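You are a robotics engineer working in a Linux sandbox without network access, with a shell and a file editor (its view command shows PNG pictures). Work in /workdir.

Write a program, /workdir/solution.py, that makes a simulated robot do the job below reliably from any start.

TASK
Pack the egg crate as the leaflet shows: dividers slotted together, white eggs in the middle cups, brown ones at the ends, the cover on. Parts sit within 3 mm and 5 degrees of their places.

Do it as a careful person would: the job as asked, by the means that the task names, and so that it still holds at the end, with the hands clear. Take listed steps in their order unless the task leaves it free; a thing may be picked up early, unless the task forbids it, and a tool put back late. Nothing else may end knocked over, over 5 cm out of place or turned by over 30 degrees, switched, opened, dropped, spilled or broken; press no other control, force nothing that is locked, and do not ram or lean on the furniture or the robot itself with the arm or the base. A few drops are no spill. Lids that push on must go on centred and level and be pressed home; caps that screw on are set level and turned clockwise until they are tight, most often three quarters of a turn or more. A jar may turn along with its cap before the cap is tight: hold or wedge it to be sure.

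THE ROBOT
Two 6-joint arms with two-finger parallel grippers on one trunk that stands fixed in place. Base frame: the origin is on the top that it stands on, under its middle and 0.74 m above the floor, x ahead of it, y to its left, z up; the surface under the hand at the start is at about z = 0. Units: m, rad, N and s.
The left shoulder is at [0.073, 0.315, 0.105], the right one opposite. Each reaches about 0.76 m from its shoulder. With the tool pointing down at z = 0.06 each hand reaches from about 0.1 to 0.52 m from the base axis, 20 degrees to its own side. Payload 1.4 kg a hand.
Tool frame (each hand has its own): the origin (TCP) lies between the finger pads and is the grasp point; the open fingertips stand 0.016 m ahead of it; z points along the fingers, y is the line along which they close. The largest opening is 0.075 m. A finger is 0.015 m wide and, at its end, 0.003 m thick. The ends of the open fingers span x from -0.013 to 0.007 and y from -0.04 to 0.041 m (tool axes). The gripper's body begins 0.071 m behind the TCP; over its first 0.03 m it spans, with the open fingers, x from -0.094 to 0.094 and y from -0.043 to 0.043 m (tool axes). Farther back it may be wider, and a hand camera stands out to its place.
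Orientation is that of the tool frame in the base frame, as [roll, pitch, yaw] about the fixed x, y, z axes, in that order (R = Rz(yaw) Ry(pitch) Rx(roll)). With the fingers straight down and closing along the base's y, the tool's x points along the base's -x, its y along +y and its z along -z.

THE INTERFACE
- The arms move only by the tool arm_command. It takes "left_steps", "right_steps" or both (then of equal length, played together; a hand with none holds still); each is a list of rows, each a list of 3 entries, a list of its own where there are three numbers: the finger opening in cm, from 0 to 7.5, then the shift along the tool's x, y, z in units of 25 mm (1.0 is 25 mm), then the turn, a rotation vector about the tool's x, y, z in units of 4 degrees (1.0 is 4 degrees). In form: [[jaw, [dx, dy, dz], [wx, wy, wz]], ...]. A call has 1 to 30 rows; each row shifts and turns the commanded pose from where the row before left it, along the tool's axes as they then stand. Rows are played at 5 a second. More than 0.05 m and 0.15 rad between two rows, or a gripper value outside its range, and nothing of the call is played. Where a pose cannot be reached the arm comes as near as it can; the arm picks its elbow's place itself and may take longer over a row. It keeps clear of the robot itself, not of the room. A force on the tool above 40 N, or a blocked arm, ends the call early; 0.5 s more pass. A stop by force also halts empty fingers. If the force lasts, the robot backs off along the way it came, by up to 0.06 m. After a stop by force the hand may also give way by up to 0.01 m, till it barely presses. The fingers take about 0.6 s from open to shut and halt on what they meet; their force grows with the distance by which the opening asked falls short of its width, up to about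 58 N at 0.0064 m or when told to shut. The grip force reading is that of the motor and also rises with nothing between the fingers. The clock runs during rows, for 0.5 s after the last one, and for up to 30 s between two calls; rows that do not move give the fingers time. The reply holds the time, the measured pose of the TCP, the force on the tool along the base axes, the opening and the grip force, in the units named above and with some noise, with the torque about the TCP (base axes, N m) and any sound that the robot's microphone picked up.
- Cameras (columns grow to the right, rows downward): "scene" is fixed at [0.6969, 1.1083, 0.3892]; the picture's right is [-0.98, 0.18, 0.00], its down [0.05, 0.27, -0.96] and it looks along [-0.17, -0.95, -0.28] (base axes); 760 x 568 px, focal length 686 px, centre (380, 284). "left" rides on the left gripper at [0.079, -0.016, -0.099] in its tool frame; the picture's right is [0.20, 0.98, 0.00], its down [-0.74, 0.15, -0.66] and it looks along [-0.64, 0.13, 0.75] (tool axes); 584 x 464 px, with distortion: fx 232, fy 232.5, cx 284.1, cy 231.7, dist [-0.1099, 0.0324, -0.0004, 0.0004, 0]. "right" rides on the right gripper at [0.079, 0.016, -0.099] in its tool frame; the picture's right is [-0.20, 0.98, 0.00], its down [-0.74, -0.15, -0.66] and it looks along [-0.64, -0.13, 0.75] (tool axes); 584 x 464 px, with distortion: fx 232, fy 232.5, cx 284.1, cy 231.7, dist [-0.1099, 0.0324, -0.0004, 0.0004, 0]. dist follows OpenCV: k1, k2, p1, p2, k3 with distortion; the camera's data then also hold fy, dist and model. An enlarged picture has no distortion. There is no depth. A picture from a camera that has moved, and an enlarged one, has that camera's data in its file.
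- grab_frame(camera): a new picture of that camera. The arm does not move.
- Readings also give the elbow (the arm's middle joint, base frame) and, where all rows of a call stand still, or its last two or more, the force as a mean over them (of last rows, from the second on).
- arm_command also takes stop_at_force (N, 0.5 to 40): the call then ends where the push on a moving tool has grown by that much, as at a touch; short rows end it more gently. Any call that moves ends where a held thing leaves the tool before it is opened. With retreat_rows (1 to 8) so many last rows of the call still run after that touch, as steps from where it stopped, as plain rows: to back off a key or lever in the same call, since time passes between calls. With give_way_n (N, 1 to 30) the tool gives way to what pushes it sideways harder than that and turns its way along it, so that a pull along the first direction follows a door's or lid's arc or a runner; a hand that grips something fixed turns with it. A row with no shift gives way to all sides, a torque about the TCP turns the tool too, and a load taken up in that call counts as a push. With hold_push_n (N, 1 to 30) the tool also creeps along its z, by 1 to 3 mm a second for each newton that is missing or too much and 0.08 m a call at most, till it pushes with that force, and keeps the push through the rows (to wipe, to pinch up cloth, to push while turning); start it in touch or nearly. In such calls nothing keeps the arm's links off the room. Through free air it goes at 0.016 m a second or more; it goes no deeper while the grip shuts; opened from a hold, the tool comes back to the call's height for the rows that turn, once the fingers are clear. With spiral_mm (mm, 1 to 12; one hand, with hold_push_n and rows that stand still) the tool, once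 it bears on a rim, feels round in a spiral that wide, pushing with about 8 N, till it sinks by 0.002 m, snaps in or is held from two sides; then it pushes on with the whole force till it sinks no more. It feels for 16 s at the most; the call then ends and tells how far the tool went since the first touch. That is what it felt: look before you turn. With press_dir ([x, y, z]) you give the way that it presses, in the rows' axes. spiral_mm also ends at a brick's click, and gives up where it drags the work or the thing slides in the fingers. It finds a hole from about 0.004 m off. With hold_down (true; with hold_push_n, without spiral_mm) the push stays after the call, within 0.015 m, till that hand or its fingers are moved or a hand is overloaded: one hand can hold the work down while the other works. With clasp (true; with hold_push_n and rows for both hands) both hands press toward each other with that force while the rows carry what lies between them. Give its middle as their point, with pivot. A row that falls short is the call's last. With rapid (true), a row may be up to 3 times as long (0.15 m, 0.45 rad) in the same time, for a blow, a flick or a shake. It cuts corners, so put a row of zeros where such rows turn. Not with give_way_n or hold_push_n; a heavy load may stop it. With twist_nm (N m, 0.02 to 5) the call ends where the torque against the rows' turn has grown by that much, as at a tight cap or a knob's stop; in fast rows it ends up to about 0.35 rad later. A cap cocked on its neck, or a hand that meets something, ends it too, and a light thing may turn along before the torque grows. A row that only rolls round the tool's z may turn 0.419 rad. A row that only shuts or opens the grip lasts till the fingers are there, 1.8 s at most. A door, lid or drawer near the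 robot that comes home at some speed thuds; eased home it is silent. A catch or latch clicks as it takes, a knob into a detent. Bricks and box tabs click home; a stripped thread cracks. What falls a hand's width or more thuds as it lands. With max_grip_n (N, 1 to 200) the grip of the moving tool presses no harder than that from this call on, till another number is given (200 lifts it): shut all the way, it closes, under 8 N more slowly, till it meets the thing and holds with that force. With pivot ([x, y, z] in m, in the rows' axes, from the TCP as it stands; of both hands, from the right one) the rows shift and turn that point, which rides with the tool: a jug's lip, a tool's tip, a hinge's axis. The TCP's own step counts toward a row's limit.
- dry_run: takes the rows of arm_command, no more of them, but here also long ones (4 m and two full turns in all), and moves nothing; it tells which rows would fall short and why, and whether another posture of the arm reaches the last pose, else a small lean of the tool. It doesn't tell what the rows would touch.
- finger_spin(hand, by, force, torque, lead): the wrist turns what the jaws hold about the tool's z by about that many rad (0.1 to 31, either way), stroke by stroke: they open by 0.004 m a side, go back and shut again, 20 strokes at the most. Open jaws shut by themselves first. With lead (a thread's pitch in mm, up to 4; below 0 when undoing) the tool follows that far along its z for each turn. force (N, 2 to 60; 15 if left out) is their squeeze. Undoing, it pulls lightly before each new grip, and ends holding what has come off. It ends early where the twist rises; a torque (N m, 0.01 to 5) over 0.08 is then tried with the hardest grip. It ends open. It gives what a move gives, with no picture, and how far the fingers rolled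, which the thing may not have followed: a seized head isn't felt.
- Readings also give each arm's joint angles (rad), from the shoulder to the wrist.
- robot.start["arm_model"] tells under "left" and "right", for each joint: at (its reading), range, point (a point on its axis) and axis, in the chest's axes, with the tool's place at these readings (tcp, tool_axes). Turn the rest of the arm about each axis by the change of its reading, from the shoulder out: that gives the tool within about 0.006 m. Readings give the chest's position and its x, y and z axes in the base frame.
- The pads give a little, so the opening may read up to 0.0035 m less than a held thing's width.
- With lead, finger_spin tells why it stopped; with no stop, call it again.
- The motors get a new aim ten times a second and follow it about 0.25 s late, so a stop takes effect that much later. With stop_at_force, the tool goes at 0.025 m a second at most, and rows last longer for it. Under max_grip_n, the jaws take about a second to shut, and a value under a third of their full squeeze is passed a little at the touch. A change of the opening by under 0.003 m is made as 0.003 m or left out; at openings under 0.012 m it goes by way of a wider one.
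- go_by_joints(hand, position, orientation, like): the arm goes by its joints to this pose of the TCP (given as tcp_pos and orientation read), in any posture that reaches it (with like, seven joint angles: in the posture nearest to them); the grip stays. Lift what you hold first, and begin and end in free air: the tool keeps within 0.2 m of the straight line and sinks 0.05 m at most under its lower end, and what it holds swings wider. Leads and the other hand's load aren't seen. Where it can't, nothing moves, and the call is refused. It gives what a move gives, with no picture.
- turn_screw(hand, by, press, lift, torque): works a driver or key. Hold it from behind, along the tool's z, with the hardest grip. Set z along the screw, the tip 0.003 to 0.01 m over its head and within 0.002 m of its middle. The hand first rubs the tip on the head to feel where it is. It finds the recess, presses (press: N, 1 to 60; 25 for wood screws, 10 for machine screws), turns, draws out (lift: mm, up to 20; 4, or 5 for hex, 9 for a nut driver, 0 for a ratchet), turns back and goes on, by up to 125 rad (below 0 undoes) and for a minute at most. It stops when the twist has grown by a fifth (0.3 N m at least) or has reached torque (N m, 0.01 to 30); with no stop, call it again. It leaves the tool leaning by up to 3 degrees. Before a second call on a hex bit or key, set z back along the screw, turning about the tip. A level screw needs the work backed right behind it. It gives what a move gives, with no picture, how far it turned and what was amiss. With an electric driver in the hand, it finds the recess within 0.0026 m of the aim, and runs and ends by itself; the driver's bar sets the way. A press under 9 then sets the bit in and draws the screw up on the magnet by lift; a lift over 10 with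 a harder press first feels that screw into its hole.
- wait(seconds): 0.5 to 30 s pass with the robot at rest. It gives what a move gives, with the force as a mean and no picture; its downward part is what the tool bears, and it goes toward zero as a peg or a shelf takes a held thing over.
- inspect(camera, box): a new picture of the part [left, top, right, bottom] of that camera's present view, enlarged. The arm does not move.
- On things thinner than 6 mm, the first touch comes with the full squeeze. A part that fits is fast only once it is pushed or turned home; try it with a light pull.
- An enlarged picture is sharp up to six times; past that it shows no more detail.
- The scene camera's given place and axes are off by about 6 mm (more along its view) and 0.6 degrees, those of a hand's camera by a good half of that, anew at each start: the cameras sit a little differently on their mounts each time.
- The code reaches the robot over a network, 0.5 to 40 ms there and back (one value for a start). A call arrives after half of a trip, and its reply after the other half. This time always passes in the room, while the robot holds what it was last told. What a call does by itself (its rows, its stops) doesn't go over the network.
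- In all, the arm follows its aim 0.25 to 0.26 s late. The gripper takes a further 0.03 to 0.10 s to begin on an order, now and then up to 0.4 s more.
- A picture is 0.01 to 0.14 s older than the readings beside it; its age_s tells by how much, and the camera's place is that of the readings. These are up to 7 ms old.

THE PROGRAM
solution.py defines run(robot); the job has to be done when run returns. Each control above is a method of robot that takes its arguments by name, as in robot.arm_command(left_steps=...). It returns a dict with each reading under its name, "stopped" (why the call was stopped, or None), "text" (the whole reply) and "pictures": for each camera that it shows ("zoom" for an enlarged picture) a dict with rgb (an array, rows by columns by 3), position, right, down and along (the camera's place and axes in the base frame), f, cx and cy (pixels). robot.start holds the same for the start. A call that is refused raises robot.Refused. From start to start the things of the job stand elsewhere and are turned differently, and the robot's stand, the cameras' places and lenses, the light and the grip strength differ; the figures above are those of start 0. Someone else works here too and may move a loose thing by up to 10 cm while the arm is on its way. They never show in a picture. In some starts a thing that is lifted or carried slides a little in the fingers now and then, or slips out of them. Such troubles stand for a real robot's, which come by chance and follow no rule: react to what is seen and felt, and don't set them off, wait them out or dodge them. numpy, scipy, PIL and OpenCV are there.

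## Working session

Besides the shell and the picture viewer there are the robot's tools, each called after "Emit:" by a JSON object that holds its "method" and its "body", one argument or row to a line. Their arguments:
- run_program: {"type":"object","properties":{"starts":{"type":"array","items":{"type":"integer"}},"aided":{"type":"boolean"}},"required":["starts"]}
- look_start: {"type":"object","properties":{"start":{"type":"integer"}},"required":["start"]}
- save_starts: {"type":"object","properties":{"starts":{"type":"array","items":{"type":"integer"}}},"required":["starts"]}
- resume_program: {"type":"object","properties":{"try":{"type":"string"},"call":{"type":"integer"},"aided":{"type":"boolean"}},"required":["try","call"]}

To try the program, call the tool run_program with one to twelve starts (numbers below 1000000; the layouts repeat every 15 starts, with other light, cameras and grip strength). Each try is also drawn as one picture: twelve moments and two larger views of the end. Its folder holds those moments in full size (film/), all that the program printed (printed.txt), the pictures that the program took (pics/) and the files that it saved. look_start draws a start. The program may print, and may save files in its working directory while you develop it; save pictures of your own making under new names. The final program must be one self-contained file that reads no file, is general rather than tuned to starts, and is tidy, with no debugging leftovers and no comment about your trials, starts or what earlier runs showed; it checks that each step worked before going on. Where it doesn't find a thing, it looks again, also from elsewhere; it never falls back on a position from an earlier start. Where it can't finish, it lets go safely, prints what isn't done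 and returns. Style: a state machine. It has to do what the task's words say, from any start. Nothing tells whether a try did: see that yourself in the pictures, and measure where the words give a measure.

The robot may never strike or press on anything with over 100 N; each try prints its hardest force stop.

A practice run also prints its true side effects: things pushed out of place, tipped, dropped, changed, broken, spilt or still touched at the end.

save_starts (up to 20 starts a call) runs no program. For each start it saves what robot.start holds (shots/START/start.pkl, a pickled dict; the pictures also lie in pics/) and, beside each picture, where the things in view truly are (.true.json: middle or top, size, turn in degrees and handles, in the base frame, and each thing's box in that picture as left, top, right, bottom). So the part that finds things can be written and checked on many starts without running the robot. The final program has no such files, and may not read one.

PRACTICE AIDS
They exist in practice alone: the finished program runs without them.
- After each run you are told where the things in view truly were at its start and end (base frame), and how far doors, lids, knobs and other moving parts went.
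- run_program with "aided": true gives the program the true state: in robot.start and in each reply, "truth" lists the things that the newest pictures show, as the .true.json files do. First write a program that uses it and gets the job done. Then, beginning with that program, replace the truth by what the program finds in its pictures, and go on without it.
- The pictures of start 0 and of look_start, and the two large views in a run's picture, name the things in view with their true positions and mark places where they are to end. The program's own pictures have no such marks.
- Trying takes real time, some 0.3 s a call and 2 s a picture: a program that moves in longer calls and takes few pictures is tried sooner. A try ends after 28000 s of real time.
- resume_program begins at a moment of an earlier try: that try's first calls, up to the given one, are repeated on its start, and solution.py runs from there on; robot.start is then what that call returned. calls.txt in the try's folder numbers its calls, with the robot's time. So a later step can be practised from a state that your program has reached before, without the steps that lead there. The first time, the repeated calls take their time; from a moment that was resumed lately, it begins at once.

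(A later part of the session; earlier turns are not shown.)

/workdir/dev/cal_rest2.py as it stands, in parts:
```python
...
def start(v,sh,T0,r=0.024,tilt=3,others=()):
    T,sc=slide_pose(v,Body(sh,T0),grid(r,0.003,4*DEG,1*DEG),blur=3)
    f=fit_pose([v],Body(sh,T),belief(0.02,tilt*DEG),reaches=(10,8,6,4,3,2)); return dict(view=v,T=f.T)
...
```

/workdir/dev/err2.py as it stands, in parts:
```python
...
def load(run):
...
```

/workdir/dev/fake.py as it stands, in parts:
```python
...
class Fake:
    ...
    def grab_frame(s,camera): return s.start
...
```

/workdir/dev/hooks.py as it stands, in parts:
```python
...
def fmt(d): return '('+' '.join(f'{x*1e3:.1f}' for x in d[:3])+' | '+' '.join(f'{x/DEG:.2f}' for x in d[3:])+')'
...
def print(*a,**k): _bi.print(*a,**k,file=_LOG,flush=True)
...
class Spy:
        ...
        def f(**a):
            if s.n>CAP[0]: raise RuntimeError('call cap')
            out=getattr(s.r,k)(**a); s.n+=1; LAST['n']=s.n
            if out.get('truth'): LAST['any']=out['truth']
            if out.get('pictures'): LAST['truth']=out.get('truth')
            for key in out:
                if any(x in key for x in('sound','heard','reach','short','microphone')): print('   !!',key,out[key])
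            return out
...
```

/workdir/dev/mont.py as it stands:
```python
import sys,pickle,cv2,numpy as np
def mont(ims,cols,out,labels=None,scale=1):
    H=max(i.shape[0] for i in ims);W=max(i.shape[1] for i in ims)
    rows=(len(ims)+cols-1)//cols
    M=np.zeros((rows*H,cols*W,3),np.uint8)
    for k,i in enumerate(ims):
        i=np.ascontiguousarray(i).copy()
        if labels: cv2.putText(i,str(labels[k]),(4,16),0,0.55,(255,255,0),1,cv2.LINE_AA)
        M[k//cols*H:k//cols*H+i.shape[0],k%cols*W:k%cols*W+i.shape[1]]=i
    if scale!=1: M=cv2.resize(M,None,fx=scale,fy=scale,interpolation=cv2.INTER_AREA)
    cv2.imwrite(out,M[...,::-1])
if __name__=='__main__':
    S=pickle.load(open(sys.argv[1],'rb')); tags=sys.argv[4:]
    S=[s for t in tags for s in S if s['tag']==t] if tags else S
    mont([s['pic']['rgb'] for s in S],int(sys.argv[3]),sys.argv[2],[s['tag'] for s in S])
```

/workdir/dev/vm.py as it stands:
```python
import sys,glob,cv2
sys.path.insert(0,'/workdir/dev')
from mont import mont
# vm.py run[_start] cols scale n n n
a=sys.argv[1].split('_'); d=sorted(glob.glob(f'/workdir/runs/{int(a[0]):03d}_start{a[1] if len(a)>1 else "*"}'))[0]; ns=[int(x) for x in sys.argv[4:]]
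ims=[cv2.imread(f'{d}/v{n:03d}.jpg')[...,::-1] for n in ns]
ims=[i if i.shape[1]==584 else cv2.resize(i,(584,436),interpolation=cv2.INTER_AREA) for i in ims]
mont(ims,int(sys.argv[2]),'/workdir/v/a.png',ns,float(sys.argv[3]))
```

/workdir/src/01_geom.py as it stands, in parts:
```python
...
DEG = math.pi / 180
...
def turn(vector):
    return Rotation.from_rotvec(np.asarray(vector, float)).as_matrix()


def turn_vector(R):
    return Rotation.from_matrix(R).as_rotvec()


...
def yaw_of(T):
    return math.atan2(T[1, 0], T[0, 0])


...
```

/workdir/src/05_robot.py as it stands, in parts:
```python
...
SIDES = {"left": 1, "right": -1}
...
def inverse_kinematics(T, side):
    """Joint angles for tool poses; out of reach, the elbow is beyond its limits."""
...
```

```bash
cd /workdir; show(){ awk -v a=$2 -v b=$3 '/^== /{c=$4+0} c>=a && c<=b' runs/$1/log.txt | sed 's/^ *//; s/miss //; s/steer //' | cut -c1-${4:-110}; }; show 022_start3 22 100
```

```text
== put call 25 cpu 17
see v17 left crate: s0.94 n513 (1.1 0.4 0.6 | 0.34 -0.32 -0.15)
see v17 left long: s0.47 n76 (0.3 0.5 -1.0 | -0.06 -0.18 -0.35)
see v17 left long wide: s0.41 n74 (-3.0 -7.7 -2.9 | -0.05 -0.02 -0.64)
HELD long est-true [ 0.1 -0.2  1.4] yaw 0.1 tilt 2/1.2
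see v18 left crate: s0.94 n533 (0.4 0.6 0.2 | 0.10 -0.04 -0.02)
HELD long est-true [ 0.74 -0.24  1.07] yaw 0.9 tilt 1/0.2
z 33.7 (0.2 0.2 -11.5 | 0.01 0.13 0.05) drop 7.5 Fz 0.3
z 28.0 (0.4 0.0 -8.7 | -0.13 -0.13 0.05) drop 4.5 Fz -0.3
z 26.7 (-0.1 -0.0 -8.0 | -0.10 -0.06 0.02) drop 4.5 Fz -0.3
z 24.6 (0.0 0.4 -7.0 | -0.09 -0.04 0.04) drop 4.5 Fz 1.2
z 22.8 (-0.1 0.2 -6.1 | -0.09 -0.04 0.04) drop 4.5 Fz -0.4
z 20.9 (-0.2 0.2 -5.1 | -0.09 -0.04 0.04) drop 7.5 Fz 0.5
z 14.2 (-0.2 0.1 -1.8 | 0.03 0.03 -0.00) drop 7.5 Fz 0.2
z 12.1 (-0.5 -0.4 -0.7 | -0.07 0.18 -0.01) drop 7.5 Fz 2.3
grip (0.012,) -> 12.1 0.1
see v19 left crate: s0.97 n557 (-0.8 0.5 -0.1 | 0.01 0.17 0.14)
see v19 left long: s0.37 n135 (-0.0 1.5 0.4 | 0.60 1.43 -0.19)
see v19 left long wide: s0.37 n129 (-3.0 -3.4 -1.7 | -6.02 5.82 0.60)
long TRUE d[ 4.49  0.83 -0.38] tilt 0 (est 0.1)
== choose call 42 cpu 19
PLAN left short at [557.19 467.52   6.14] BY_EDGE cost 1.79 tilt 20 -> short [457.08 136.7   10.6 ]
== take call 42 cpu 19
see v20 left left: s0.92 n168 (-0.1 -0.4 0.5 | 0.01 0.09 0.37)
see v20 left rack: s0.80 n195 (-0.8 0.9 -1.4 | 0.13 0.19 0.10)
see v20 left short: s0.56 n142 (0.3 0.8 -1.3 | 0.76 0.41 0.29)
see v20 left short wide: s0.57 n142 (0.8 1.3 -2.1 | 0.86 0.06 0.21)
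see v21 left rack: s0.68 n134 (0.1 -0.1 0.2 | -0.14 -0.14 -0.16)
see v21 left short: s0.62 n146 (0.0 0.6 -0.6 | 0.41 0.41 -0.02)
see v21 left short wide: s0.64 n146 (0.1 0.7 -0.7 | 0.54 0.42 -0.03)
grip (0, 200) -> 3.1 58.0
see v22 left short: s0.75 n64 (1.0 1.7 1.2 | 0.42 0.30 0.28)
short TRUE d[ 5.66  1.38 -1.12] tilt 0 (est 0.7)
== put call 50 cpu 21
see v23 left crate: s0.85 n541 (0.7 -3.3 -0.6 | -0.16 0.01 -0.16)
see v23 left short: s0.50 n40 (0.4 -0.1 0.4 | -0.22 -0.25 0.03)
see v23 left short wide: s0.31 n64 (-17.1 5.2 -17.2 | 4.80 14.89 -0.14)
HELD short est-true [ 0.26 -0.49 -0.94] yaw 0.5 tilt 0/0.6
see v24 left crate: s0.83 n519 (0.1 0.1 -0.3 | 0.06 0.03 0.02)
HELD short est-true [-0.06 -0.84 -0.88] yaw -0.1 tilt 1/0.1
z 41.7 (-0.0 0.6 -15.6 | 0.04 0.08 0.04) drop 7.5 Fz 0.4
z 36.5 (0.1 0.4 -13.0 | 0.03 0.02 0.06) drop 8.1 Fz -0.4
z 32.3 (-0.1 0.4 -10.9 | 0.05 0.07 0.06) drop 6.3 Fz -0.3
z 29.8 (-0.6 0.1 -9.6 | 0.05 0.13 -0.00) drop 6.6 Fz 0.5
z 26.5 (-0.4 -0.1 -8.0 | -0.01 -0.02 -0.01) drop 6.6 Fz 0.0
z 25.8 (-0.6 -0.0 -7.6 | 0.03 0.08 -0.05) drop 6.6 Fz 3.2
z 25.8 (1.1 -0.1 -7.6 | 0.04 0.02 -0.14) drop 6.6 Fz 3.3
z 25.7 (-1.4 -0.2 -7.5 | 0.04 0.02 0.00) drop 6.6 Fz 4.2
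z 25.5 (-0.6 0.4 -7.5 | 0.01 -0.06 -0.18) drop 6.6 Fz 5.4
z 25.4 (1.1 -0.3 -7.4 | -0.05 -0.04 0.14) drop 6.6 Fz 4.8
z 25.4 (-0.4 -0.0 -7.4 | -0.04 -0.02 0.38) drop 6.7 Fz 4.2
z 25.4 (-1.8 0.5 -7.4 | -0.01 -0.02 -0.19) drop 6.7 Fz 5.1
z 25.3 (-0.5 0.1 -7.4 | -0.01 -0.11 -0.10) drop 6.6 Fz 3.9
z 25.9 (2.6 -0.3 -7.7 | 0.09 0.15 0.09) drop 7.2 Fz 2.5
see v25 left short: s0.81 n69 (-0.0 0.7 0.7 | 0.72 -0.32 0.51)
Setback: the short one doesn't go in.
== recover call 73 cpu 23
== choose call 74 cpu 23
== put call 74 cpu 23
see v26 left crate: s0.85 n551 (-0.4 -1.8 -0.5 | -0.10 0.04 -0.38)
see v26 left short: s0.62 n50 (0.3 -0.3 -0.7 | -0.09 0.26 -0.28)
see v26 left short wide: s0.55 n44 (-5.4 1.1 1.5 | -2.29 -5.70 -1.95)
HELD short est-true [-0.13 -1.73 -0.75] yaw 0.8 tilt 1/0.5
see v27 left crate: s0.81 n499 (0.6 0.2 -0.0 | -0.01 -0.04 0.07)
HELD short est-true [-0.24 -1.12 -0.59] yaw 0.9 tilt 1/0.0
z 42.0 (0.4 0.2 -15.7 | 0.03 0.00 0.07) drop 7.5 Fz 0.3
z 38.3 (-0.7 0.8 -13.9 | 0.06 0.18 0.10) drop 9.1 Fz 0.5
z 30.9 (0.2 0.2 -10.2 | -0.01 -0.01 0.07) drop 6.1 Fz 0.4
z 28.3 (-0.3 0.2 -8.9 | 0.06 0.09 0.08) drop 6.1 Fz -0.1
z 25.8 (-0.1 0.0 -7.6 | 0.02 0.05 0.01) drop 6.1 Fz 0.9
z 25.8 (-0.9 0.2 -7.6 | 0.05 0.13 -0.03) drop 6.1 Fz 0.8
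z 25.9 (0.3 0.2 -7.7 | 0.07 0.18 -0.13) drop 6.2 Fz 2.9
z 26.2 (-0.4 -0.2 -7.8 | -0.06 -0.14 0.07) drop 6.5 Fz 3.2
z 26.0 (-0.9 0.5 -7.7 | 0.00 0.02 -0.17) drop 6.3 Fz 0.5
z 26.2 (1.5 -0.8 -7.8 | -0.03 -0.06 0.12) drop 6.5 Fz 5.3
z 25.9 (-0.2 -0.1 -7.7 | -0.01 0.06 0.43) drop 6.3 Fz 2.8
z 25.6 (-2.2 0.5 -7.5 | 0.05 0.13 -0.08) drop 6.1 Fz 3.0
z 26.1 (-0.6 -0.5 -7.8 | -0.05 -0.14 -0.03) drop 6.6 Fz 5.9
z 26.3 (2.6 -1.0 -7.9 | -0.00 -0.16 -0.00) drop 6.8 Fz 3.4
see v28 left short: s0.78 n66 (-0.1 0.5 -0.8 | -0.01 0.48 0.26)
Setback: the short one doesn't go in.
== recover call 97 cpu 25
== choose call 98 cpu 25
== put call 98 cpu 25
see v29 left crate: s0.83 n539 (-1.6 -0.9 -0.5 | -0.08 0.06 -0.61)
see v29 left short: s0.57 n45 (-0.3 -0.2 1.7 | -1.03 -0.75 0.24)
see v29 left short wide: s0.44 n38 (-5.3 1.6 3.5 | -2.29 -7.09 -1.30)
HELD short est-true [ 0.16 -1.06  0.55] yaw -0.0 tilt 1/0.1
see v30 left crate: s0.82 n507 (0.5 1.2 0.0 | -0.11 0.05 0.26)
HELD short est-true [ 0.42 -1.2  -0.29] yaw -0.3 tilt 1/0.2
z 40.2 (0.5 0.0 -14.9 | -0.06 0.00 0.15) drop 7.5 Fz -0.1
z 36.7 (-0.0 0.7 -13.1 | -0.12 -0.02 0.23) drop 9.3 Fz -0.4
z 31.8 (0.3 0.3 -10.6 | -0.12 -0.02 0.23) drop 7.0 Fz 0.1
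z 28.7 (-0.0 0.6 -9.1 | -0.08 -0.00 0.04) drop 7.0 Fz 0.6
z 26.7 (-0.7 0.5 -8.1 | -0.01 0.15 0.04) drop 7.0 Fz 1.0
z 26.1 (-1.4 0.3 -7.8 | 0.19 0.23 -0.03) drop 7.0 Fz 1.8
z 26.6 (1.1 -0.2 -8.1 | 0.09 -0.04 -0.10) drop 7.5 Fz 2.8
z 26.6 (-1.5 0.2 -8.0 | 0.12 0.04 0.13) drop 7.5 Fz 1.0
z 26.7 (0.0 0.3 -8.1 | -0.08 -0.16 -0.12) drop 7.6 Fz 3.2
z 26.7 (1.5 -0.6 -8.1 | -0.02 0.00 0.08) drop 7.5 Fz 2.8
z 26.4 (-0.9 -0.2 -7.9 | 0.04 0.13 0.32) drop 7.2 Fz 2.5
z 25.5 (-1.3 -0.0 -7.5 | -0.00 -0.12 -0.19) drop 7.0 Fz 2.0
z 25.3 (-0.7 -0.1 -7.4 | -0.00 -0.12 -0.08) drop 7.0 Fz 3.9
z 25.4 (2.3 -0.6 -7.5 | -0.00 -0.12 -0.07) drop 7.1 Fz 4.8
z 22.5 (0.7 -0.4 -6.0 | -0.10 0.01 0.02) drop 7.0 Fz 0.3
z 19.8 (0.6 -0.3 -4.7 | -0.10 0.01 0.02) drop 10.0 Fz -0.6
z 13.1 (0.5 -0.4 -1.3 | -0.10 0.01 0.02) drop 10.0 Fz -0.4
z 10.4 (-0.4 -0.3 0.0 | -0.01 0.16 -0.03) drop 10.0 Fz 1.8
grip (0.012,) -> 12.1 0.1
see v31 left crate: s0.83 n533 (-0.6 -0.2 0.1 | 0.03 -0.05 -0.26)
see v31 left short: s0.39 n57 (-1.3 0.7 -0.0 | 0.52 -0.22 0.08)
see v31 left short wide: s0.41 n58 (-1.5 0.7 -0.5 | 0.01 -1.37 -0.07)
short TRUE d[ 4.84 -0.25 -0.47] tilt 0 (est 0.1)
```

```bash
cd /workdir; python3 - <<'EOF'
import cv2,sys
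sys.path.insert(0,'dev')
from mont import mont
ims=[];ns=[21,22,25,24,19,31]
for n in ns:
    i=cv2.imread(f'runs/022_start3/v{n:03d}.jpg')[...,::-1]
    ims.append(cv2.resize(i[20:290,200:400],None,fx=2,fy=2,interpolation=cv2.INTER_CUBIC))
mont(ims,3,'v/a.png',ns)
EOF
grep -h HELD runs/022_start{6,8,9}/log.txt | grep -E "long|short" | awk '{$1=""; print}' | sed 's/est-true//' | head -50 | paste - - 
```

```text
 long  [ 0.77 -1.73 1.53] yaw 0.8 tilt 2/2.0	 long  [0.16 0.12 1.42] yaw -0.1 tilt 1/0.5
 short  [ 0.65 -0.91 -0.29] yaw 0.6 tilt 1/0.6	 short  [ 0.33 -0.87 -0.9 ] yaw 0.7 tilt 0/0.4
 short  [-0.52 0.35 -1.44] yaw 0.9 tilt 1/0.3	 short  [-0.48 0.54 -0.94] yaw 0.9 tilt 1/0.0
 short  [ 0.44 -0.62 -0.15] yaw 0.7 tilt 1/0.5	 short  [ 0.45 -0.72 -0.86] yaw 0.5 tilt 0/0.2
 short  [0.16 0.85 2.25] yaw 0.6 tilt 1/1.6	 short  [0.29 0.46 2.13] yaw 0.9 tilt 1/0.1
 short  [ 0.3 -0.27 0.78] yaw 0.3 tilt 1/0.6	 short  [ 0.02 -0.36 0.4 ] yaw -0.0 tilt 1/0.2
 long  [-0.67 0.4 0.46] yaw -0.4 tilt 1/0.5	 long  [-0.51 0.03 0.54] yaw -0.4 tilt 1/0.2
 short  [ 0.67 0.18 -0.1 ] yaw -0.2 tilt 1/0.7	 short  [0.64 0.36 0.12] yaw -0.4 tilt 1/0.3
 short  [ 0.2 0.49 -0.62] yaw -0.2 tilt 1/0.4	 short  [ 0.55 0.65 -0.01] yaw -0.2 tilt 1/0.2
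 short  [-0.35 0.13 -0.47] yaw -0.3 tilt 1/0.7	 short  [-0.19 -0.4 -0.32] yaw 0.1 tilt 0/0.3
 long  [ 19.63 4.97 -39.31] yaw -0.8 tilt 9/6.8	 long  [ 18.59 -0.02 -39.96] yaw -0.2 tilt 7/0.1
 short  [-0.39 0.33 3.05] yaw 0.0 tilt 1/1.2	 short  [-0.1 -0.1 3.26] yaw 0.1 tilt 1/0.2
 short  [-0.29 -0.43 0.38] yaw -0.1 tilt 1/1.4	 short  [0.05 0.08 1.13] yaw 0.1 tilt 1/0.1
 short  [ 1.67 1.6 -2.19] yaw 0.0 tilt 4/3.6	 short  [ 6.74 5.51 -8.19] yaw 0.3 tilt 2/0.3
```

View /workdir/v/a.png

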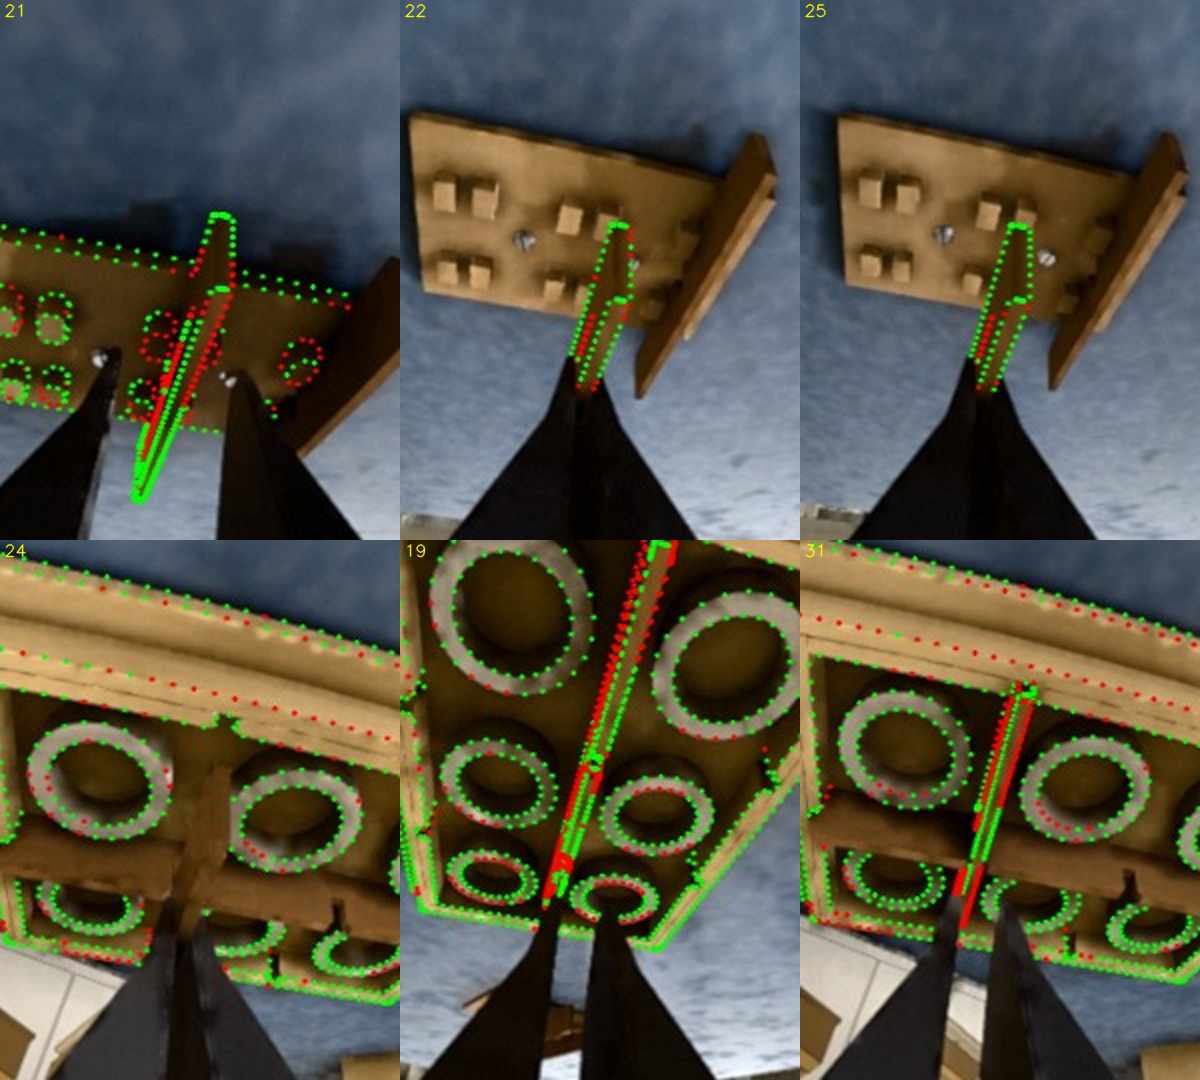

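```bash
cd /workdir; cat > dev/sh.sh <<'EOF'
#!/bin/sh
# sh.sh run_dir from to [width]
awk -v a=$2 -v b=$3 '/^== /{c=$4+0} c>=a && c<=b' /workdir/runs/$1/log.txt | sed 's/^ *//; s/miss //; s/steer //; s/^see //' | grep -v -E "^(refined|count_eggs|find|confirm) " | cut -c1-${4:-100}
EOF
chmod +x dev/sh.sh; dev/sh.sh 022_start9 60 107; dev/sh.sh 022_start9 150 207 | grep -v "^z "
```

```text
== choose call 68 cpu 45
PLAN left long at [600.04 349.79   6.06] BY_EDGE cost 1.93 tilt 25 -> long [440.04 173.9   10.52]
== take call 68 cpu 45
v41 left left: s0.71 n114 (0.1 -0.1 -0.1 | 0.05 -0.00 0.27)
v41 left rack: s0.03 n5 (-2.1 -4.9 -5.6 | -0.41 0.37 -0.59)
v41 left rack wide: s0.73 n136 (-31.5 -2.9 -35.6 | -0.18 7.12 -0.49)
JUMP hand
v41 left long: s0.50 n181 (-0.3 -2.4 1.0 | 2.31 5.24 0.17)
v41 left long wide: s0.63 n225 (1.0 -3.0 0.9 | -0.05 2.77 0.64)
v42 left rack: s0.07 n12 (0.1 0.6 2.0 | -0.10 -0.38 -0.46)
v42 left long: s0.10 n42 (-1.0 1.6 -2.8 | 0.27 -0.43 0.03)
v42 left long wide: s0.09 n40 (-1.2 -2.6 7.7 | 0.50 4.01 0.07)
grip (0, 200) -> 3.4 50.8
v43 left long: s0.04 n11 (-3.0 -1.3 -2.9 | 0.08 0.83 0.16)
v43 left long wide: s0.37 n63 (2.6 4.8 22.9 | -4.86 6.60 1.86)
long TRUE d[ 27.42 -25.95  -4.17] tilt 4 (est 1.3)
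== put call 77 cpu 47
v44 left crate: s0.86 n511 (1.6 -3.5 2.3 | -0.17 -0.22 -0.19)
v44 left long: s0.15 n40 (-0.5 1.1 -1.8 | -0.45 -0.61 0.64)
v44 left long wide: s0.26 n74 (4.7 2.1 -1.0 | 5.06 -2.61 1.27)
HELD long est-true [ 19.63   4.97 -39.31] yaw -0.8 tilt 9/6.8
v45 left crate: s0.87 n503 (0.4 1.4 -0.1 | 0.09 0.14 0.19)
HELD long est-true [ 18.59  -0.02 -39.96] yaw -0.2 tilt 7/0.1
z 33.6 (0.3 0.5 -11.5 | -0.04 0.03 0.08) drop 7.5 Fz 0.1
z 30.2 (0.3 0.4 -9.8 | -0.02 0.10 0.07) drop 6.3 Fz 0.5
z 27.7 (-0.3 0.1 -8.6 | -0.03 0.11 0.07) drop 6.3 Fz 0.9
z 24.8 (0.0 -0.5 -7.2 | -0.04 -0.07 -0.13) drop 6.3 Fz 0.7
z 22.1 (-0.1 -0.1 -5.8 | -0.01 -0.02 -0.05) drop 6.3 Fz 1.1
z 20.3 (-0.2 -0.2 -4.9 | -0.04 0.03 -0.08) drop 9.3 Fz 1.6
z 15.5 (0.2 -0.1 -2.5 | -0.01 -0.01 -0.05) drop 9.3 Fz -0.6
z 9.8 (-0.4 0.2 0.3 | 0.01 0.06 -0.07) drop 9.3 Fz 0.1
grip (0.012,) -> 12.5 0.3
v46 left crate: s0.93 n557 (0.0 0.3 0.2 | 0.11 -0.09 0.18)
v46 left long: s0.31 n129 (1.1 1.3 -0.0 | -0.55 0.91 1.06)
v46 left long wide: s0.47 n202 (6.9 -5.8 8.3 | 6.65 -0.09 2.07)
long TRUE d[ 2.3   0.79 -9.48] tilt 6 (est 0.1)
== choose call 95 cpu 50
PLAN left short at [569.36 380.73   6.1 ] BY_EDGE cost 1.97 tilt 25 -> short [425.31 198.76  10.5 ]
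== take call 95 cpu 50
v47 left left: s0.94 n148 (0.0 0.0 0.1 | 0.02 -0.00 0.09)
v47 left rack: s0.73 n177 (3.4 1.8 -0.3 | 0.60 0.20 -0.03)
v47 left short: s0.55 n140 (0.5 0.9 -1.3 | 1.16 0.34 0.04)
v47 left short wide: s0.57 n142 (0.7 1.1 -1.7 | 1.25 0.18 0.03)
v48 left rack: s0.05 n11 (-1.2 -1.6 2.2 | 0.83 -0.53 0.38)
v48 left short: s0.06 n15 (0.2 -0.2 0.1 | -0.07 -0.08 0.06)
v48 left short wide: s0.39 n106 (7.7 -0.3 5.7 | -0.57 8.54 0.13)
grip (0, 200) -> 3.1 51.3
v49 left short: s0.72 n106 (-2.0 -1.3 -2.4 | 0.58 0.12 -0.10)
short TRUE d[  7.03 -18.48 -18.22] tilt 3 (est 1.7)
== recover call 158 cpu 58
== choose call 159 cpu 58
== put call 159 cpu 58
v58 left crate: s0.82 n456 (10.9 -3.2 8.9 | -0.36 -1.91 -0.14)
JUMP crate
v58 left short: s0.60 n87 (0.3 -0.0 0.8 | 0.11 -0.68 -0.35)
v58 left short wide: s0.59 n84 (0.3 -0.1 1.1 | 0.11 -0.82 -0.39)
HELD short est-true [ 1.67  1.6  -2.19] yaw 0.0 tilt 4/3.6
v59 left crate: s0.14 n70 (-1.2 2.0 0.6 | 0.03 0.55 -0.24)
v59 left crate wide: s0.12 n55 (-16.1 -4.4 -0.2 | -0.07 0.52 -3.45)
HELD short est-true [ 6.74  5.51 -8.19] yaw 0.3 tilt 2/0.3
Setback: the crate one isn't where it was.
== recover call 166 cpu 61
== choose call 167 cpu 61
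== put call 167 cpu 61
v61 left rack: s0.15 n33 (-5.0 -2.5 -4.5 | 0.75 1.73 -0.83)
v61 left rack wide: s0.70 n153 (-9.4 -0.6 -13.8 | 0.19 2.17 -0.43)
JUMP hand
v61 left short: s0.64 n99 (-0.1 0.0 -0.7 | -0.34 0.44 0.21)
v62 left rack: s0.13 n28 (0.6 -1.0 -0.9 | 0.80 -0.29 -0.01)
v63 left short: s0.55 n86 (-1.0 -1.0 -1.7 | -1.86 1.49 0.26)
v63 left short wide: s0.48 n77 (2.4 3.2 -4.5 | -5.06 5.23 1.03)
Setback: the short one doesn't go in.
== recover call 191 cpu 63
== choose call 192 cpu 63
== put call 192 cpu 63
v64 left rack: s0.14 n34 (3.0 0.5 -1.6 | 0.77 0.53 1.20)
v64 left rack wide: s0.74 n182 (16.5 2.4 16.2 | 0.02 -2.47 0.09)
JUMP hand
v64 left short: s0.55 n82 (1.6 1.7 -1.8 | 0.46 -1.15 -0.55)
v64 left short wide: s0.57 n84 (1.6 1.5 -0.2 | 0.97 -1.60 -0.66)
v65 left rack: s0.11 n23 (1.2 -0.2 -1.3 | -0.02 1.04 -0.38)
grip (0.012,) -> 12.0 0.0
v66 left rack: s0.13 n30 (-0.5 1.1 -2.1 | 0.70 1.35 -0.21)
v66 left short: s0.14 n36 (1.0 3.9 0.2 | 1.41 1.87 -0.07)
v66 left short wide: s0.19 n48 (-1.3 1.7 5.9 | 2.01 4.06 0.10)
short TRUE d[ 32.05 -36.21   6.01] tilt 111 (est 0.1)
```

```bash
cd /workdir; python3 dev/vm.py 22_9 3 0.7 41 42 43 47 48 46; python3 - <<'EOF'
exec(open('/workdir/dev/err2.py').read().split('if __'+'name__')[0])
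for o in pickle.load(open('runs/022_start9/obs.pkl','rb')):
    if o['n']>=36 and o['n']<66 and o['name'] in('rack','crate') and o['s']>.6:
        B=o['read']@o['given']@o['rel']; q=inverse_kinematics(o['read'],SIDES[o['arm']])
        print(o['n'],o['name'],f"{o['s']:.2f}",np.round(q/DEG),fmt(np.r_[B[:3,3],turn_vector(B[:3,:3]@turn(-Z*yaw_of(B)))[:2],yaw_of(B)]))
EOF
ls runs/022_start9/pics | head -4; sed -n 69,72p runs/022_start9/calls.txt
```

```text
39 crate 0.69 [ 15. -26. 110.  82.   0.  -0.] [417.3 183.8 -24.4]mm [  0.01   5.16 122.24]deg
39 crate 0.69 [ 15. -26. 110.  82.   0.  -0.] [417.2 183.9 -24.3]mm [  0.05   5.19 122.31]deg
41 rack 0.73 [  3.  57.  15.  80.  18. -40.] [514.1 392.3 -37.9]mm [   0.4    11.36 -133.47]deg
44 crate 0.86 [-10.  17.  80.  61. -22.  44.] [418.8 187.5  -8.9]mm [  1.95   4.96 121.84]deg
45 crate 0.87 [-11.  16.  82.  53. -18.  43.] [420.4 189.   -9. ]mm [  1.99   4.97 122.24]deg
46 crate 0.93 [-11.  16.  77.  59. -19.  44.] [418.7 189.7  -8.4]mm [  2.09   4.8  122.32]deg
47 rack 0.73 [  8.  53.  21.  76.  16. -35.] [550.5 395.4  -7.9]mm [   1.01    4.8  -133.55]deg
52 crate 0.81 [-16.  18.  84.  52.  19. -46.] [428.7 193.   -8. ]mm [  2.31   3.76 122.26]deg
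56 crate 0.81 [-15.  18.  82.  53.  17. -45.] [428.1 192.2  -8.1]mm [  2.28   3.87 122.2 ]deg
58 crate 0.82 [-15.  18.  79.  60.  17. -45.] [438.  188.8   0.7]mm [  1.84   2.14 122.05]deg
61 rack 0.70 [ 10.  52.  20.  75.  13. -35.] [539.9 392.3 -16.1]mm [   0.42    5.68 -133.85]deg
64 rack 0.74 [  9.  54.  24.  75.  15. -34.] [559.9 395.5  -0.3]mm [   0.6     3.04 -133.99]deg
000_left.json
000_left.png
000_right.json
000_right.png
69 154.8 s arm_command
70 154.8 s grab_frame
71 157.8 s arm_command
72 158.7 s arm_command
```

View /workdir/v/a.png

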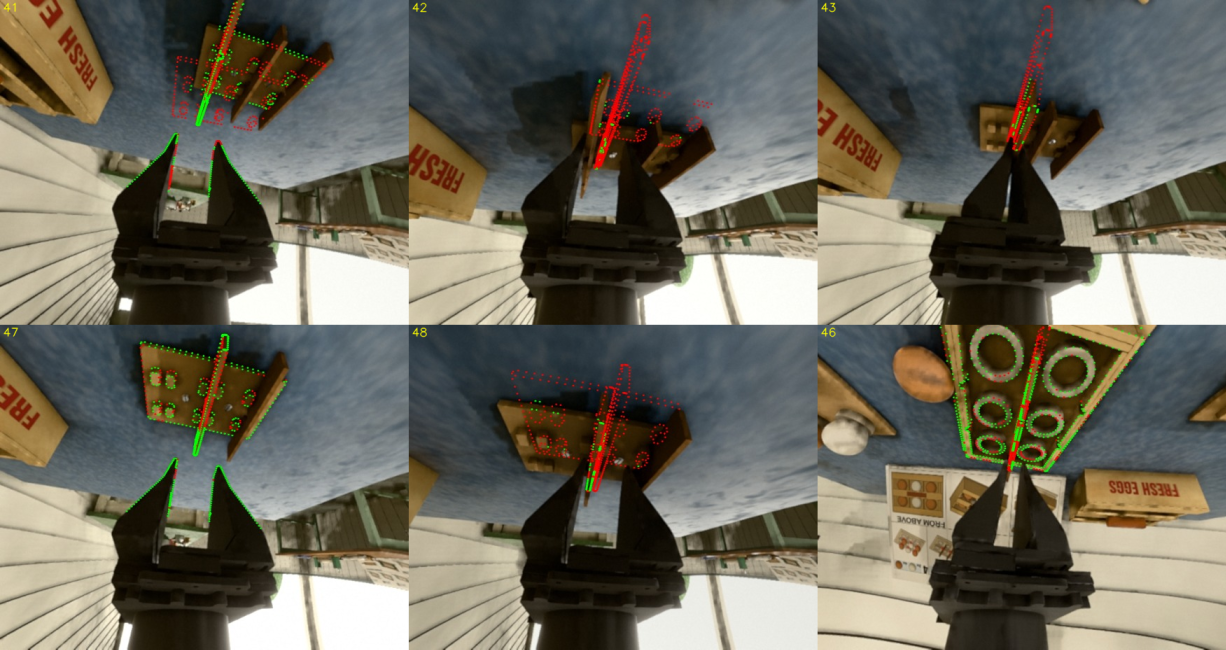

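```bash
cd /workdir; ls runs/022_start9/pics | wc -l; ls runs/022_start9/pics | grep json | sed -n '44,56p' | tr '\n' ' '; python3 - <<'EOF'
import json,glob
F=sorted(glob.glob('/workdir/runs/022_start9/pics/*left.json'))
print(json.load(open(F[-1])).keys())
print([ (f.split('/')[-1][:3],json.load(open(f)).get('age_s')) for f in F])
EOF
sed -n 66,96p runs/022_start9/calls.txt | tr '\n' ';'; python3 - <<'EOF'
exec(open('/workdir/dev/err2.py').read().split('if __'+'name__')[0])
for run in ('022_start9','021_start9','022_start6'):
  print(run)
  for o in pickle.load(open(f'runs/{run}/obs.pkl','rb')):
    if o['arm']=='left' and o['name'] in('rack','crate') and o['s']>.66 and o['count']>100 and o['n']<(70 if 'start9' in run else 50):
        B=o['read']@o['given']@o['rel']; q=inverse_kinematics(o['read'],1); lag=inverse_kinematics(o['aim'],1)-q
        w=turn_vector(B[:3,:3]@turn(-Z*yaw_of(B))); t=np.array([-math.sin(q[0]),math.cos(q[0]),0])
        print(o['n'],o['name'][:4],np.round(q/DEG),'lag',np.round(lag/DEG,1),f'pitch err {w@t/DEG:.1f} z {B[2,3]*1e3:.0f}')
EOF
```

```text
232
088_left.json 093_left.json 096_left.json 099_left.json 103_left.json 116_left.json 119_left.json 123_left.json 131_left.json 133_left.json 134_zoom.json 140_left.json 159_left.json dict_keys(['position', 'right', 'down', 'along', 'f', 'cx', 'cy', 'fy', 'dist', 'model', 'age_s'])
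[('000', 0.102), ('010', 0.08), ('016', 0.098), ('027', 0.079), ('038', 0.077), ('042', 0.082), ('046', 0.089), ('048', 0.076), ('055', 0.078), ('065', 0.091), ('069', 0.079), ('071', 0.097), ('076', 0.103), ('085', 0.081), ('088', 0.077), ('093', 0.085), ('096', 0.088), ('099', 0.1), ('103', 0.102), ('116', 0.077), ('119', 0.095), ('123', 0.089), ('131', 0.08), ('133', 0.1), ('140', 0.101), ('159', 0.094), ('162', 0.089), ('168', 0.088), ('186', 0.105), ('190', 0.104), ('194', 0.079), ('198', 0.075), ('205', 0.098), ('222', 0.085), ('225', 0.082), ('230', 0.078), ('240', 0.089), ('241', 0.087), ('245', 0.093), ('248', 0.107), ('251', 0.093), ('259', 0.099), ('263', 0.084), ('273', 0.082), ('285', 0.079), ('287', 0.101), ('293', 0.094), ('295', 0.08), ('301', 0.102), ('303', 0.078), ('309', 0.083)]
66 148.2 s arm_command;67 148.2 s grab_frame;68 149.8 s inspect;69 154.8 s arm_command;70 154.8 s grab_frame;71 157.8 s arm_command;72 158.7 s arm_command;73 160.4 s arm_command;74 160.4 s grab_frame;75 162.0 s arm_command;76 164.1 s arm_command;77 164.1 s grab_frame;78 169.5 s arm_command;79 169.5 s grab_frame;80 172.0 s arm_command;81 173.7 s arm_command;82 174.6 s arm_command;83 174.6 s grab_frame;84 175.9 s arm_command;85 177.1 s arm_command;86 178.2 s arm_command;87 179.3 s arm_command;88 180.4 s arm_command;89 181.6 s arm_command;90 182.7 s arm_command;91 183.8 s arm_command;92 184.7 s arm_command;93 186.1 s arm_command;94 188.3 s arm_command;95 188.3 s grab_frame;96 193.9 s arm_command;022_start9
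10 crat [-64. -26.  91.  82.  -1.   1.] lag [-0.6  0.  -0.2 -0.2  0.6 -0.5] pitch err 4.4 z -9
15 crat [ 35. -26.  91.  82.   0.   0.] lag [-0.1  0.2 -0.3 -0.2 -0.1 -0.1] pitch err 4.9 z -18
23 rack [  7. -26.  69.  81.  -0.  -0.] lag [-0.2  0.   0.  -0.1  0.1  0. ] pitch err 5.1 z -42
23 crat [  7. -26.  69.  81.  -0.  -0.] lag [-0.2  0.   0.  -0.1  0.1  0. ] pitch err 4.9 z -27
24 crat [-42. -26.  69.  82.  -1.   1.] lag [-0.8  0.2 -0.  -0.4  0.9 -0.6] pitch err 4.9 z -24
35 crat [-85. -26. 110.  82.   0.  -0.] lag [ 0.   0.1  0.5 -0.4 -0.3  0. ] pitch err 4.3 z 6
39 crat [ 15. -26. 110.  82.   0.  -0.] lag [ 0.2  0.3  0.3 -0.4 -0.   0.3] pitch err 5.0 z -24
39 crat [ 15. -26. 110.  82.   0.  -0.] lag [ 0.2  0.3  0.3 -0.4 -0.   0.3] pitch err 5.0 z -24
41 rack [  3.  57.  15.  80.  18. -40.] lag [-0.2 -0.4 -0.6 -0.9  0.2 -0.4] pitch err 11.3 z -38
44 crat [-10.  17.  80.  61. -22.  44.] lag [-0.1 -0.4  0.5 -0.4 -0.4  0.5] pitch err 5.2 z -9
45 crat [-11.  16.  82.  53. -18.  43.] lag [ 0.1  0.3  0.4 -0.5  0.2 -0.1] pitch err 5.3 z -9
46 crat [-11.  16.  77.  59. -19.  44.] lag [ 0.1 -0.5  0.1 -0.1 -0.   0.1] pitch err 5.1 z -8
47 rack [  8.  53.  21.  76.  16. -35.] lag [ 0.2  0.5  0.5 -0.4  0.4 -0.1] pitch err 4.6 z -8
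52 crat [-16.  18.  84.  52.  19. -46.] lag [ 0.   0.4 -0.3 -0.2  0.2  0.3] pitch err 4.3 z -8
56 crat [-15.  18.  82.  53.  17. -45.] lag [-0.   0.2  0.4 -0.5  0.   0.2] pitch err 4.3 z -8
58 crat [-15.  18.  79.  60.  17. -45.] lag [-0.4 -0.3 -1.4 -0.5  0.3 -0.3] pitch err 2.5 z 1
61 rack [ 10.  52.  20.  75.  13. -35.] lag [ 0.1  0.8  0.5 -0.2 -0.2  0.3] pitch err 5.5 z -16
64 rack [  9.  54.  24.  75.  15. -34.] lag [ 0.2 -0.1 -1.2 -0.  -0.3  0.1] pitch err 2.9 z -0
021_start9
11 crat [-65. -26.  91.  82.  -0.   0.] lag [-0.3  0.1 -0.3 -0.3  0.2 -0.4] pitch err 4.5 z -9
16 crat [ 35. -26.  91.  81.   0.  -1.] lag [ 0.2  0.  -0.1 -0.1 -0.4  0.5] pitch err 4.9 z -18
24 rack [  7. -26.  69.  81.   0.  -0.] lag [-0.   0.1 -0.5  0.3 -0.3  0.3] pitch err 5.5 z -42
24 crat [  7. -26.  69.  81.   0.  -0.] lag [-0.   0.1 -0.5  0.3 -0.3  0.3] pitch err 4.8 z -28
25 crat [-42. -26.  69.  81.  -1.   1.] lag [-0.8  0.5 -0.8  0.1  0.8 -0.7] pitch err 4.7 z -24
36 crat [-84. -26. 110.  82.   0.   0.] lag [-0.7 -0.   0.2 -0.2 -0.1 -0.5] pitch err 4.4 z 6
36 crat [-84. -26. 110.  82.   0.   0.] lag [-0.7 -0.   0.2 -0.2 -0.1 -0.5] pitch err 4.5 z 6
40 crat [ 15. -26. 111.  81.   0.  -0.] lag [-0.1  0.   0.   0.1 -0.1  0.3] pitch err 5.3 z -25
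022_start6
7 rack [-15. -26.  91.  81.  -0.  -0.] lag [-0.4 -0.1  0.1 -0.1  0.2  0.2] pitch err -3.9 z 23
7 crat [-15. -26.  91.  81.  -0.  -0.] lag [-0.4 -0.1  0.1 -0.1  0.2  0.2] pitch err -3.8 z 25
11 crat [-65. -26.  90.  81.  -0.  -0.] lag [-0.  -0.2  0.5 -0.   0.1  0.4] pitch err -4.9 z 19
13 rack [ 13.  52.  21.  71.  11. -31.] lag [ 0.1  0.3  0.7 -0.2 -0.1  0.1] pitch err -3.9 z 9
16 crat [-26.  28.  59.  70.  19. -79.] lag [-0.2 -0.3  1.7 -0.3  0.2 -0.4] pitch err -3.5 z 2
17 crat [-26.  27.  70.  62.  19. -80.] lag [-0.2  0.1  0.4 -0.3  0.1 -0. ] pitch err -4.7 z 8
18 crat [-26.  28.  62.  69.  20. -80.] lag [-0.  -0.3 -0.3  0.3 -0.2 -0.3] pitch err -4.6 z 9
19 rack [ 18.  52.  22.  74.   8. -26.] lag [ 0.1 -0.2 -0.2  0.2 -0.2  0.1] pitch err -4.1 z 9
20 rack [ 18.  50.  38.  61.   8. -27.] lag [ 0.2 -0.8  0.5 -0.7 -0.1  0.1] pitch err -4.4 z 7
22 crat [-25.  19.  74.  54.  -3.   9.] lag [-0.1 -0.3  0.1 -0.  -0.2  0.4] pitch err -4.4 z 11
23 crat [-26.  19.  79.  48.  -3.   9.] lag [ 0.1 -0.   0.3 -0.2 -0.4 -0. ] pitch err -4.3 z 11
25 crat [-25.  18.  75.  52.  -3.   9.] lag [-0.2 -0.6  0.7 -0.6 -0.   0.4] pitch err -4.4 z 11
26 crat [-26.  18.  80.  47.  -3.  10.] lag [-0.2 -0.4  0.6 -0.6  0.   0.3] pitch err -4.4 z 11
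28 crat [-25.  19.  74.  53.  -3.   9.] lag [-0.3 -0.4  0.5 -0.4 -0.1  0.4] pitch err -4.4 z 11
29 crat [-26.  19.  80.  47.  -3.  10.] lag [-0.3 -0.2  0.8 -0.8  0.3 -0.2] pitch err -4.4 z 11
30 crat [-26.  19.  75.  52.  -3.   9.] lag [-0.4 -0.6  0.4 -0.4  0.2 -0.3] pitch err -4.4 z 11
31 rack [ 25.  55.  16.  75.   6. -20.] lag [-0.  -1.4  2.4 -1.3  0.2 -0.4] pitch err -6.5 z 18
34 crat [-18.  31.  53.  61.  -4.  16.] lag [-0.3 -0.5  0.3 -0.3  0.   0.1] pitch err -4.3 z 7
35 crat [-19.  30.  61.  54.  -6.  16.] lag [-0.2 -0.6  0.7 -0.7 -0.3 -0.1] pitch err -4.3 z 7
37 crat [-18.  33.  52.  62.  -5.  16.] lag [-0.4 -1.1  1.5 -1.1  0.1  0. ] pitch err -4.3 z 7
38 crat [-19.  31.  60.  56.  -6.  16.] lag [-0.4 -0.9  1.1 -0.8  0.2 -0. ] pitch err -4.3 z 7
39 crat [-19.  32.  53.  62.  -5.  16.] lag [-0.3 -0.1  0.9 -0.5  0.2 -0.4] pitch err -4.2 z 7
45 crat [-26.  28.  59.  75.  -1. -34.] lag [-0.5  0.1  0.2  0.1 -0.2 -0.8] pitch err -4.0 z 9
46 crat [-26.  29.  69.  65.  -2. -35.] lag [-0.5 -0.5  1.2 -0.9  0.  -0.2] pitch err -4.0 z 10
47 crat [-26.  28.  60.  74.  -2. -35.] lag [-0.3 -0.3  0.4 -0.1 -0.1 -0.2] pitch err -4.0 z 10
```

```bash
cd /workdir; cp solution.py bak/sol_022.py; cat > solution.py <<'EOF'
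import numpy as np, cv2, time
def run(robot):
    print('start',robot.start['t'],robot.start['left_joint angles'],robot.start['left_tcp_pos'],robot.start['left_ft_force'])
    ims=[]
    for k in range(8):
        r=robot.grab_frame(camera='left'); p=r['pictures']['left']
        g=cv2.cvtColor(np.asarray(p['rgb']),cv2.COLOR_RGB2GRAY).astype(np.float32)[20:220,180:480]; ims.append(g)
        print(r['t'],r['left_joint angles'],r['left_tcp_pos'],np.round(p['position'],4),np.round(cv2.phaseCorrelate(ims[0],g)[0],2))
        t=time.process_time()
        while time.process_time()-t<0.1*(1+k): pass
EOF
```

```text
(no output)
```

Emit:
{"method": "resume_program", "body": {
  "try": "022_start9",
  "call": 69
}}

```text
start 9: the program crashed; ended at 155 s after 1 calls; force stops 0; side effects: none; picture: runs/023_start9/film.png
truly, at the start (base frame, m): egg crate middle [0.428, 0.185, 0.014], turned -59.0 degrees; long divider middle [0.583, 0.364, 0.019], turned -135.0 degrees; short divider middle [0.52, 0.428, 0.019], turned -135.0 degrees; short divider middle [0.552, 0.396, 0.019], turned -135.0 degrees; brown hen egg middle [0.211, -0.056, 0.038], turned -135.0 degrees; white hen egg middle [0.267, -0.001, 0.038], turned -135.0 degrees; brown hen egg middle [0.156, -0.111, 0.038], turned -135.0 degrees; brown hen egg middle [0.332, 0.161, 0.023], turned -90.0 degrees; white hen egg middle [0.101, -0.056, 0.038], turned -135.0 degrees; brown hen egg middle [0.156, -0.001, 0.038], turned -135.0 degrees; crate cover middle [0.734, 0.197, 0.047], turned 47.0 degrees; leaflet middle [0.527, -0.087, 0.133], turned -136.0 degrees
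truly, at the end (base frame, m): egg crate middle [0.428, 0.185, 0.014], turned -59.0 degrees; long divider middle [0.583, 0.364, 0.019], turned -135.0 degrees; short divider middle [0.52, 0.428, 0.019], turned -135.0 degrees; short divider middle [0.552, 0.396, 0.019], turned -135.0 degrees; brown hen egg middle [0.211, -0.056, 0.038], turned -135.0 degrees; white hen egg middle [0.267, -0.001, 0.038], turned -135.0 degrees; brown hen egg middle [0.156, -0.111, 0.038], turned -135.0 degrees; brown hen egg middle [0.332, 0.161, 0.023], turned -90.0 degrees; white hen egg middle [0.101, -0.056, 0.038], turned -135.0 degrees; brown hen egg middle [0.156, -0.001, 0.038], turned -135.0 degrees; crate cover middle [0.734, 0.197, 0.047], turned 47.0 degrees; leaflet middle [0.527, -0.087, 0.133], turned -136.0 degrees
start 154.8 [-0.054, 1.012, 0.0, 0.487, 1.414, 1.881, 0.703] [0.564, 0.3508, 0.0797] [4.2, -0.3, 1.0]
Traceback (most recent call last):
  File "solution.py", line 8, in run
    print(r['t'],r['left_joint angles'],r['left_tcp_pos'],np.round(p['position'],4),np.round(cv2.phaseCorrelate(ims[0],g)[0],2))
          ~^^^^^
KeyError: 't'
```

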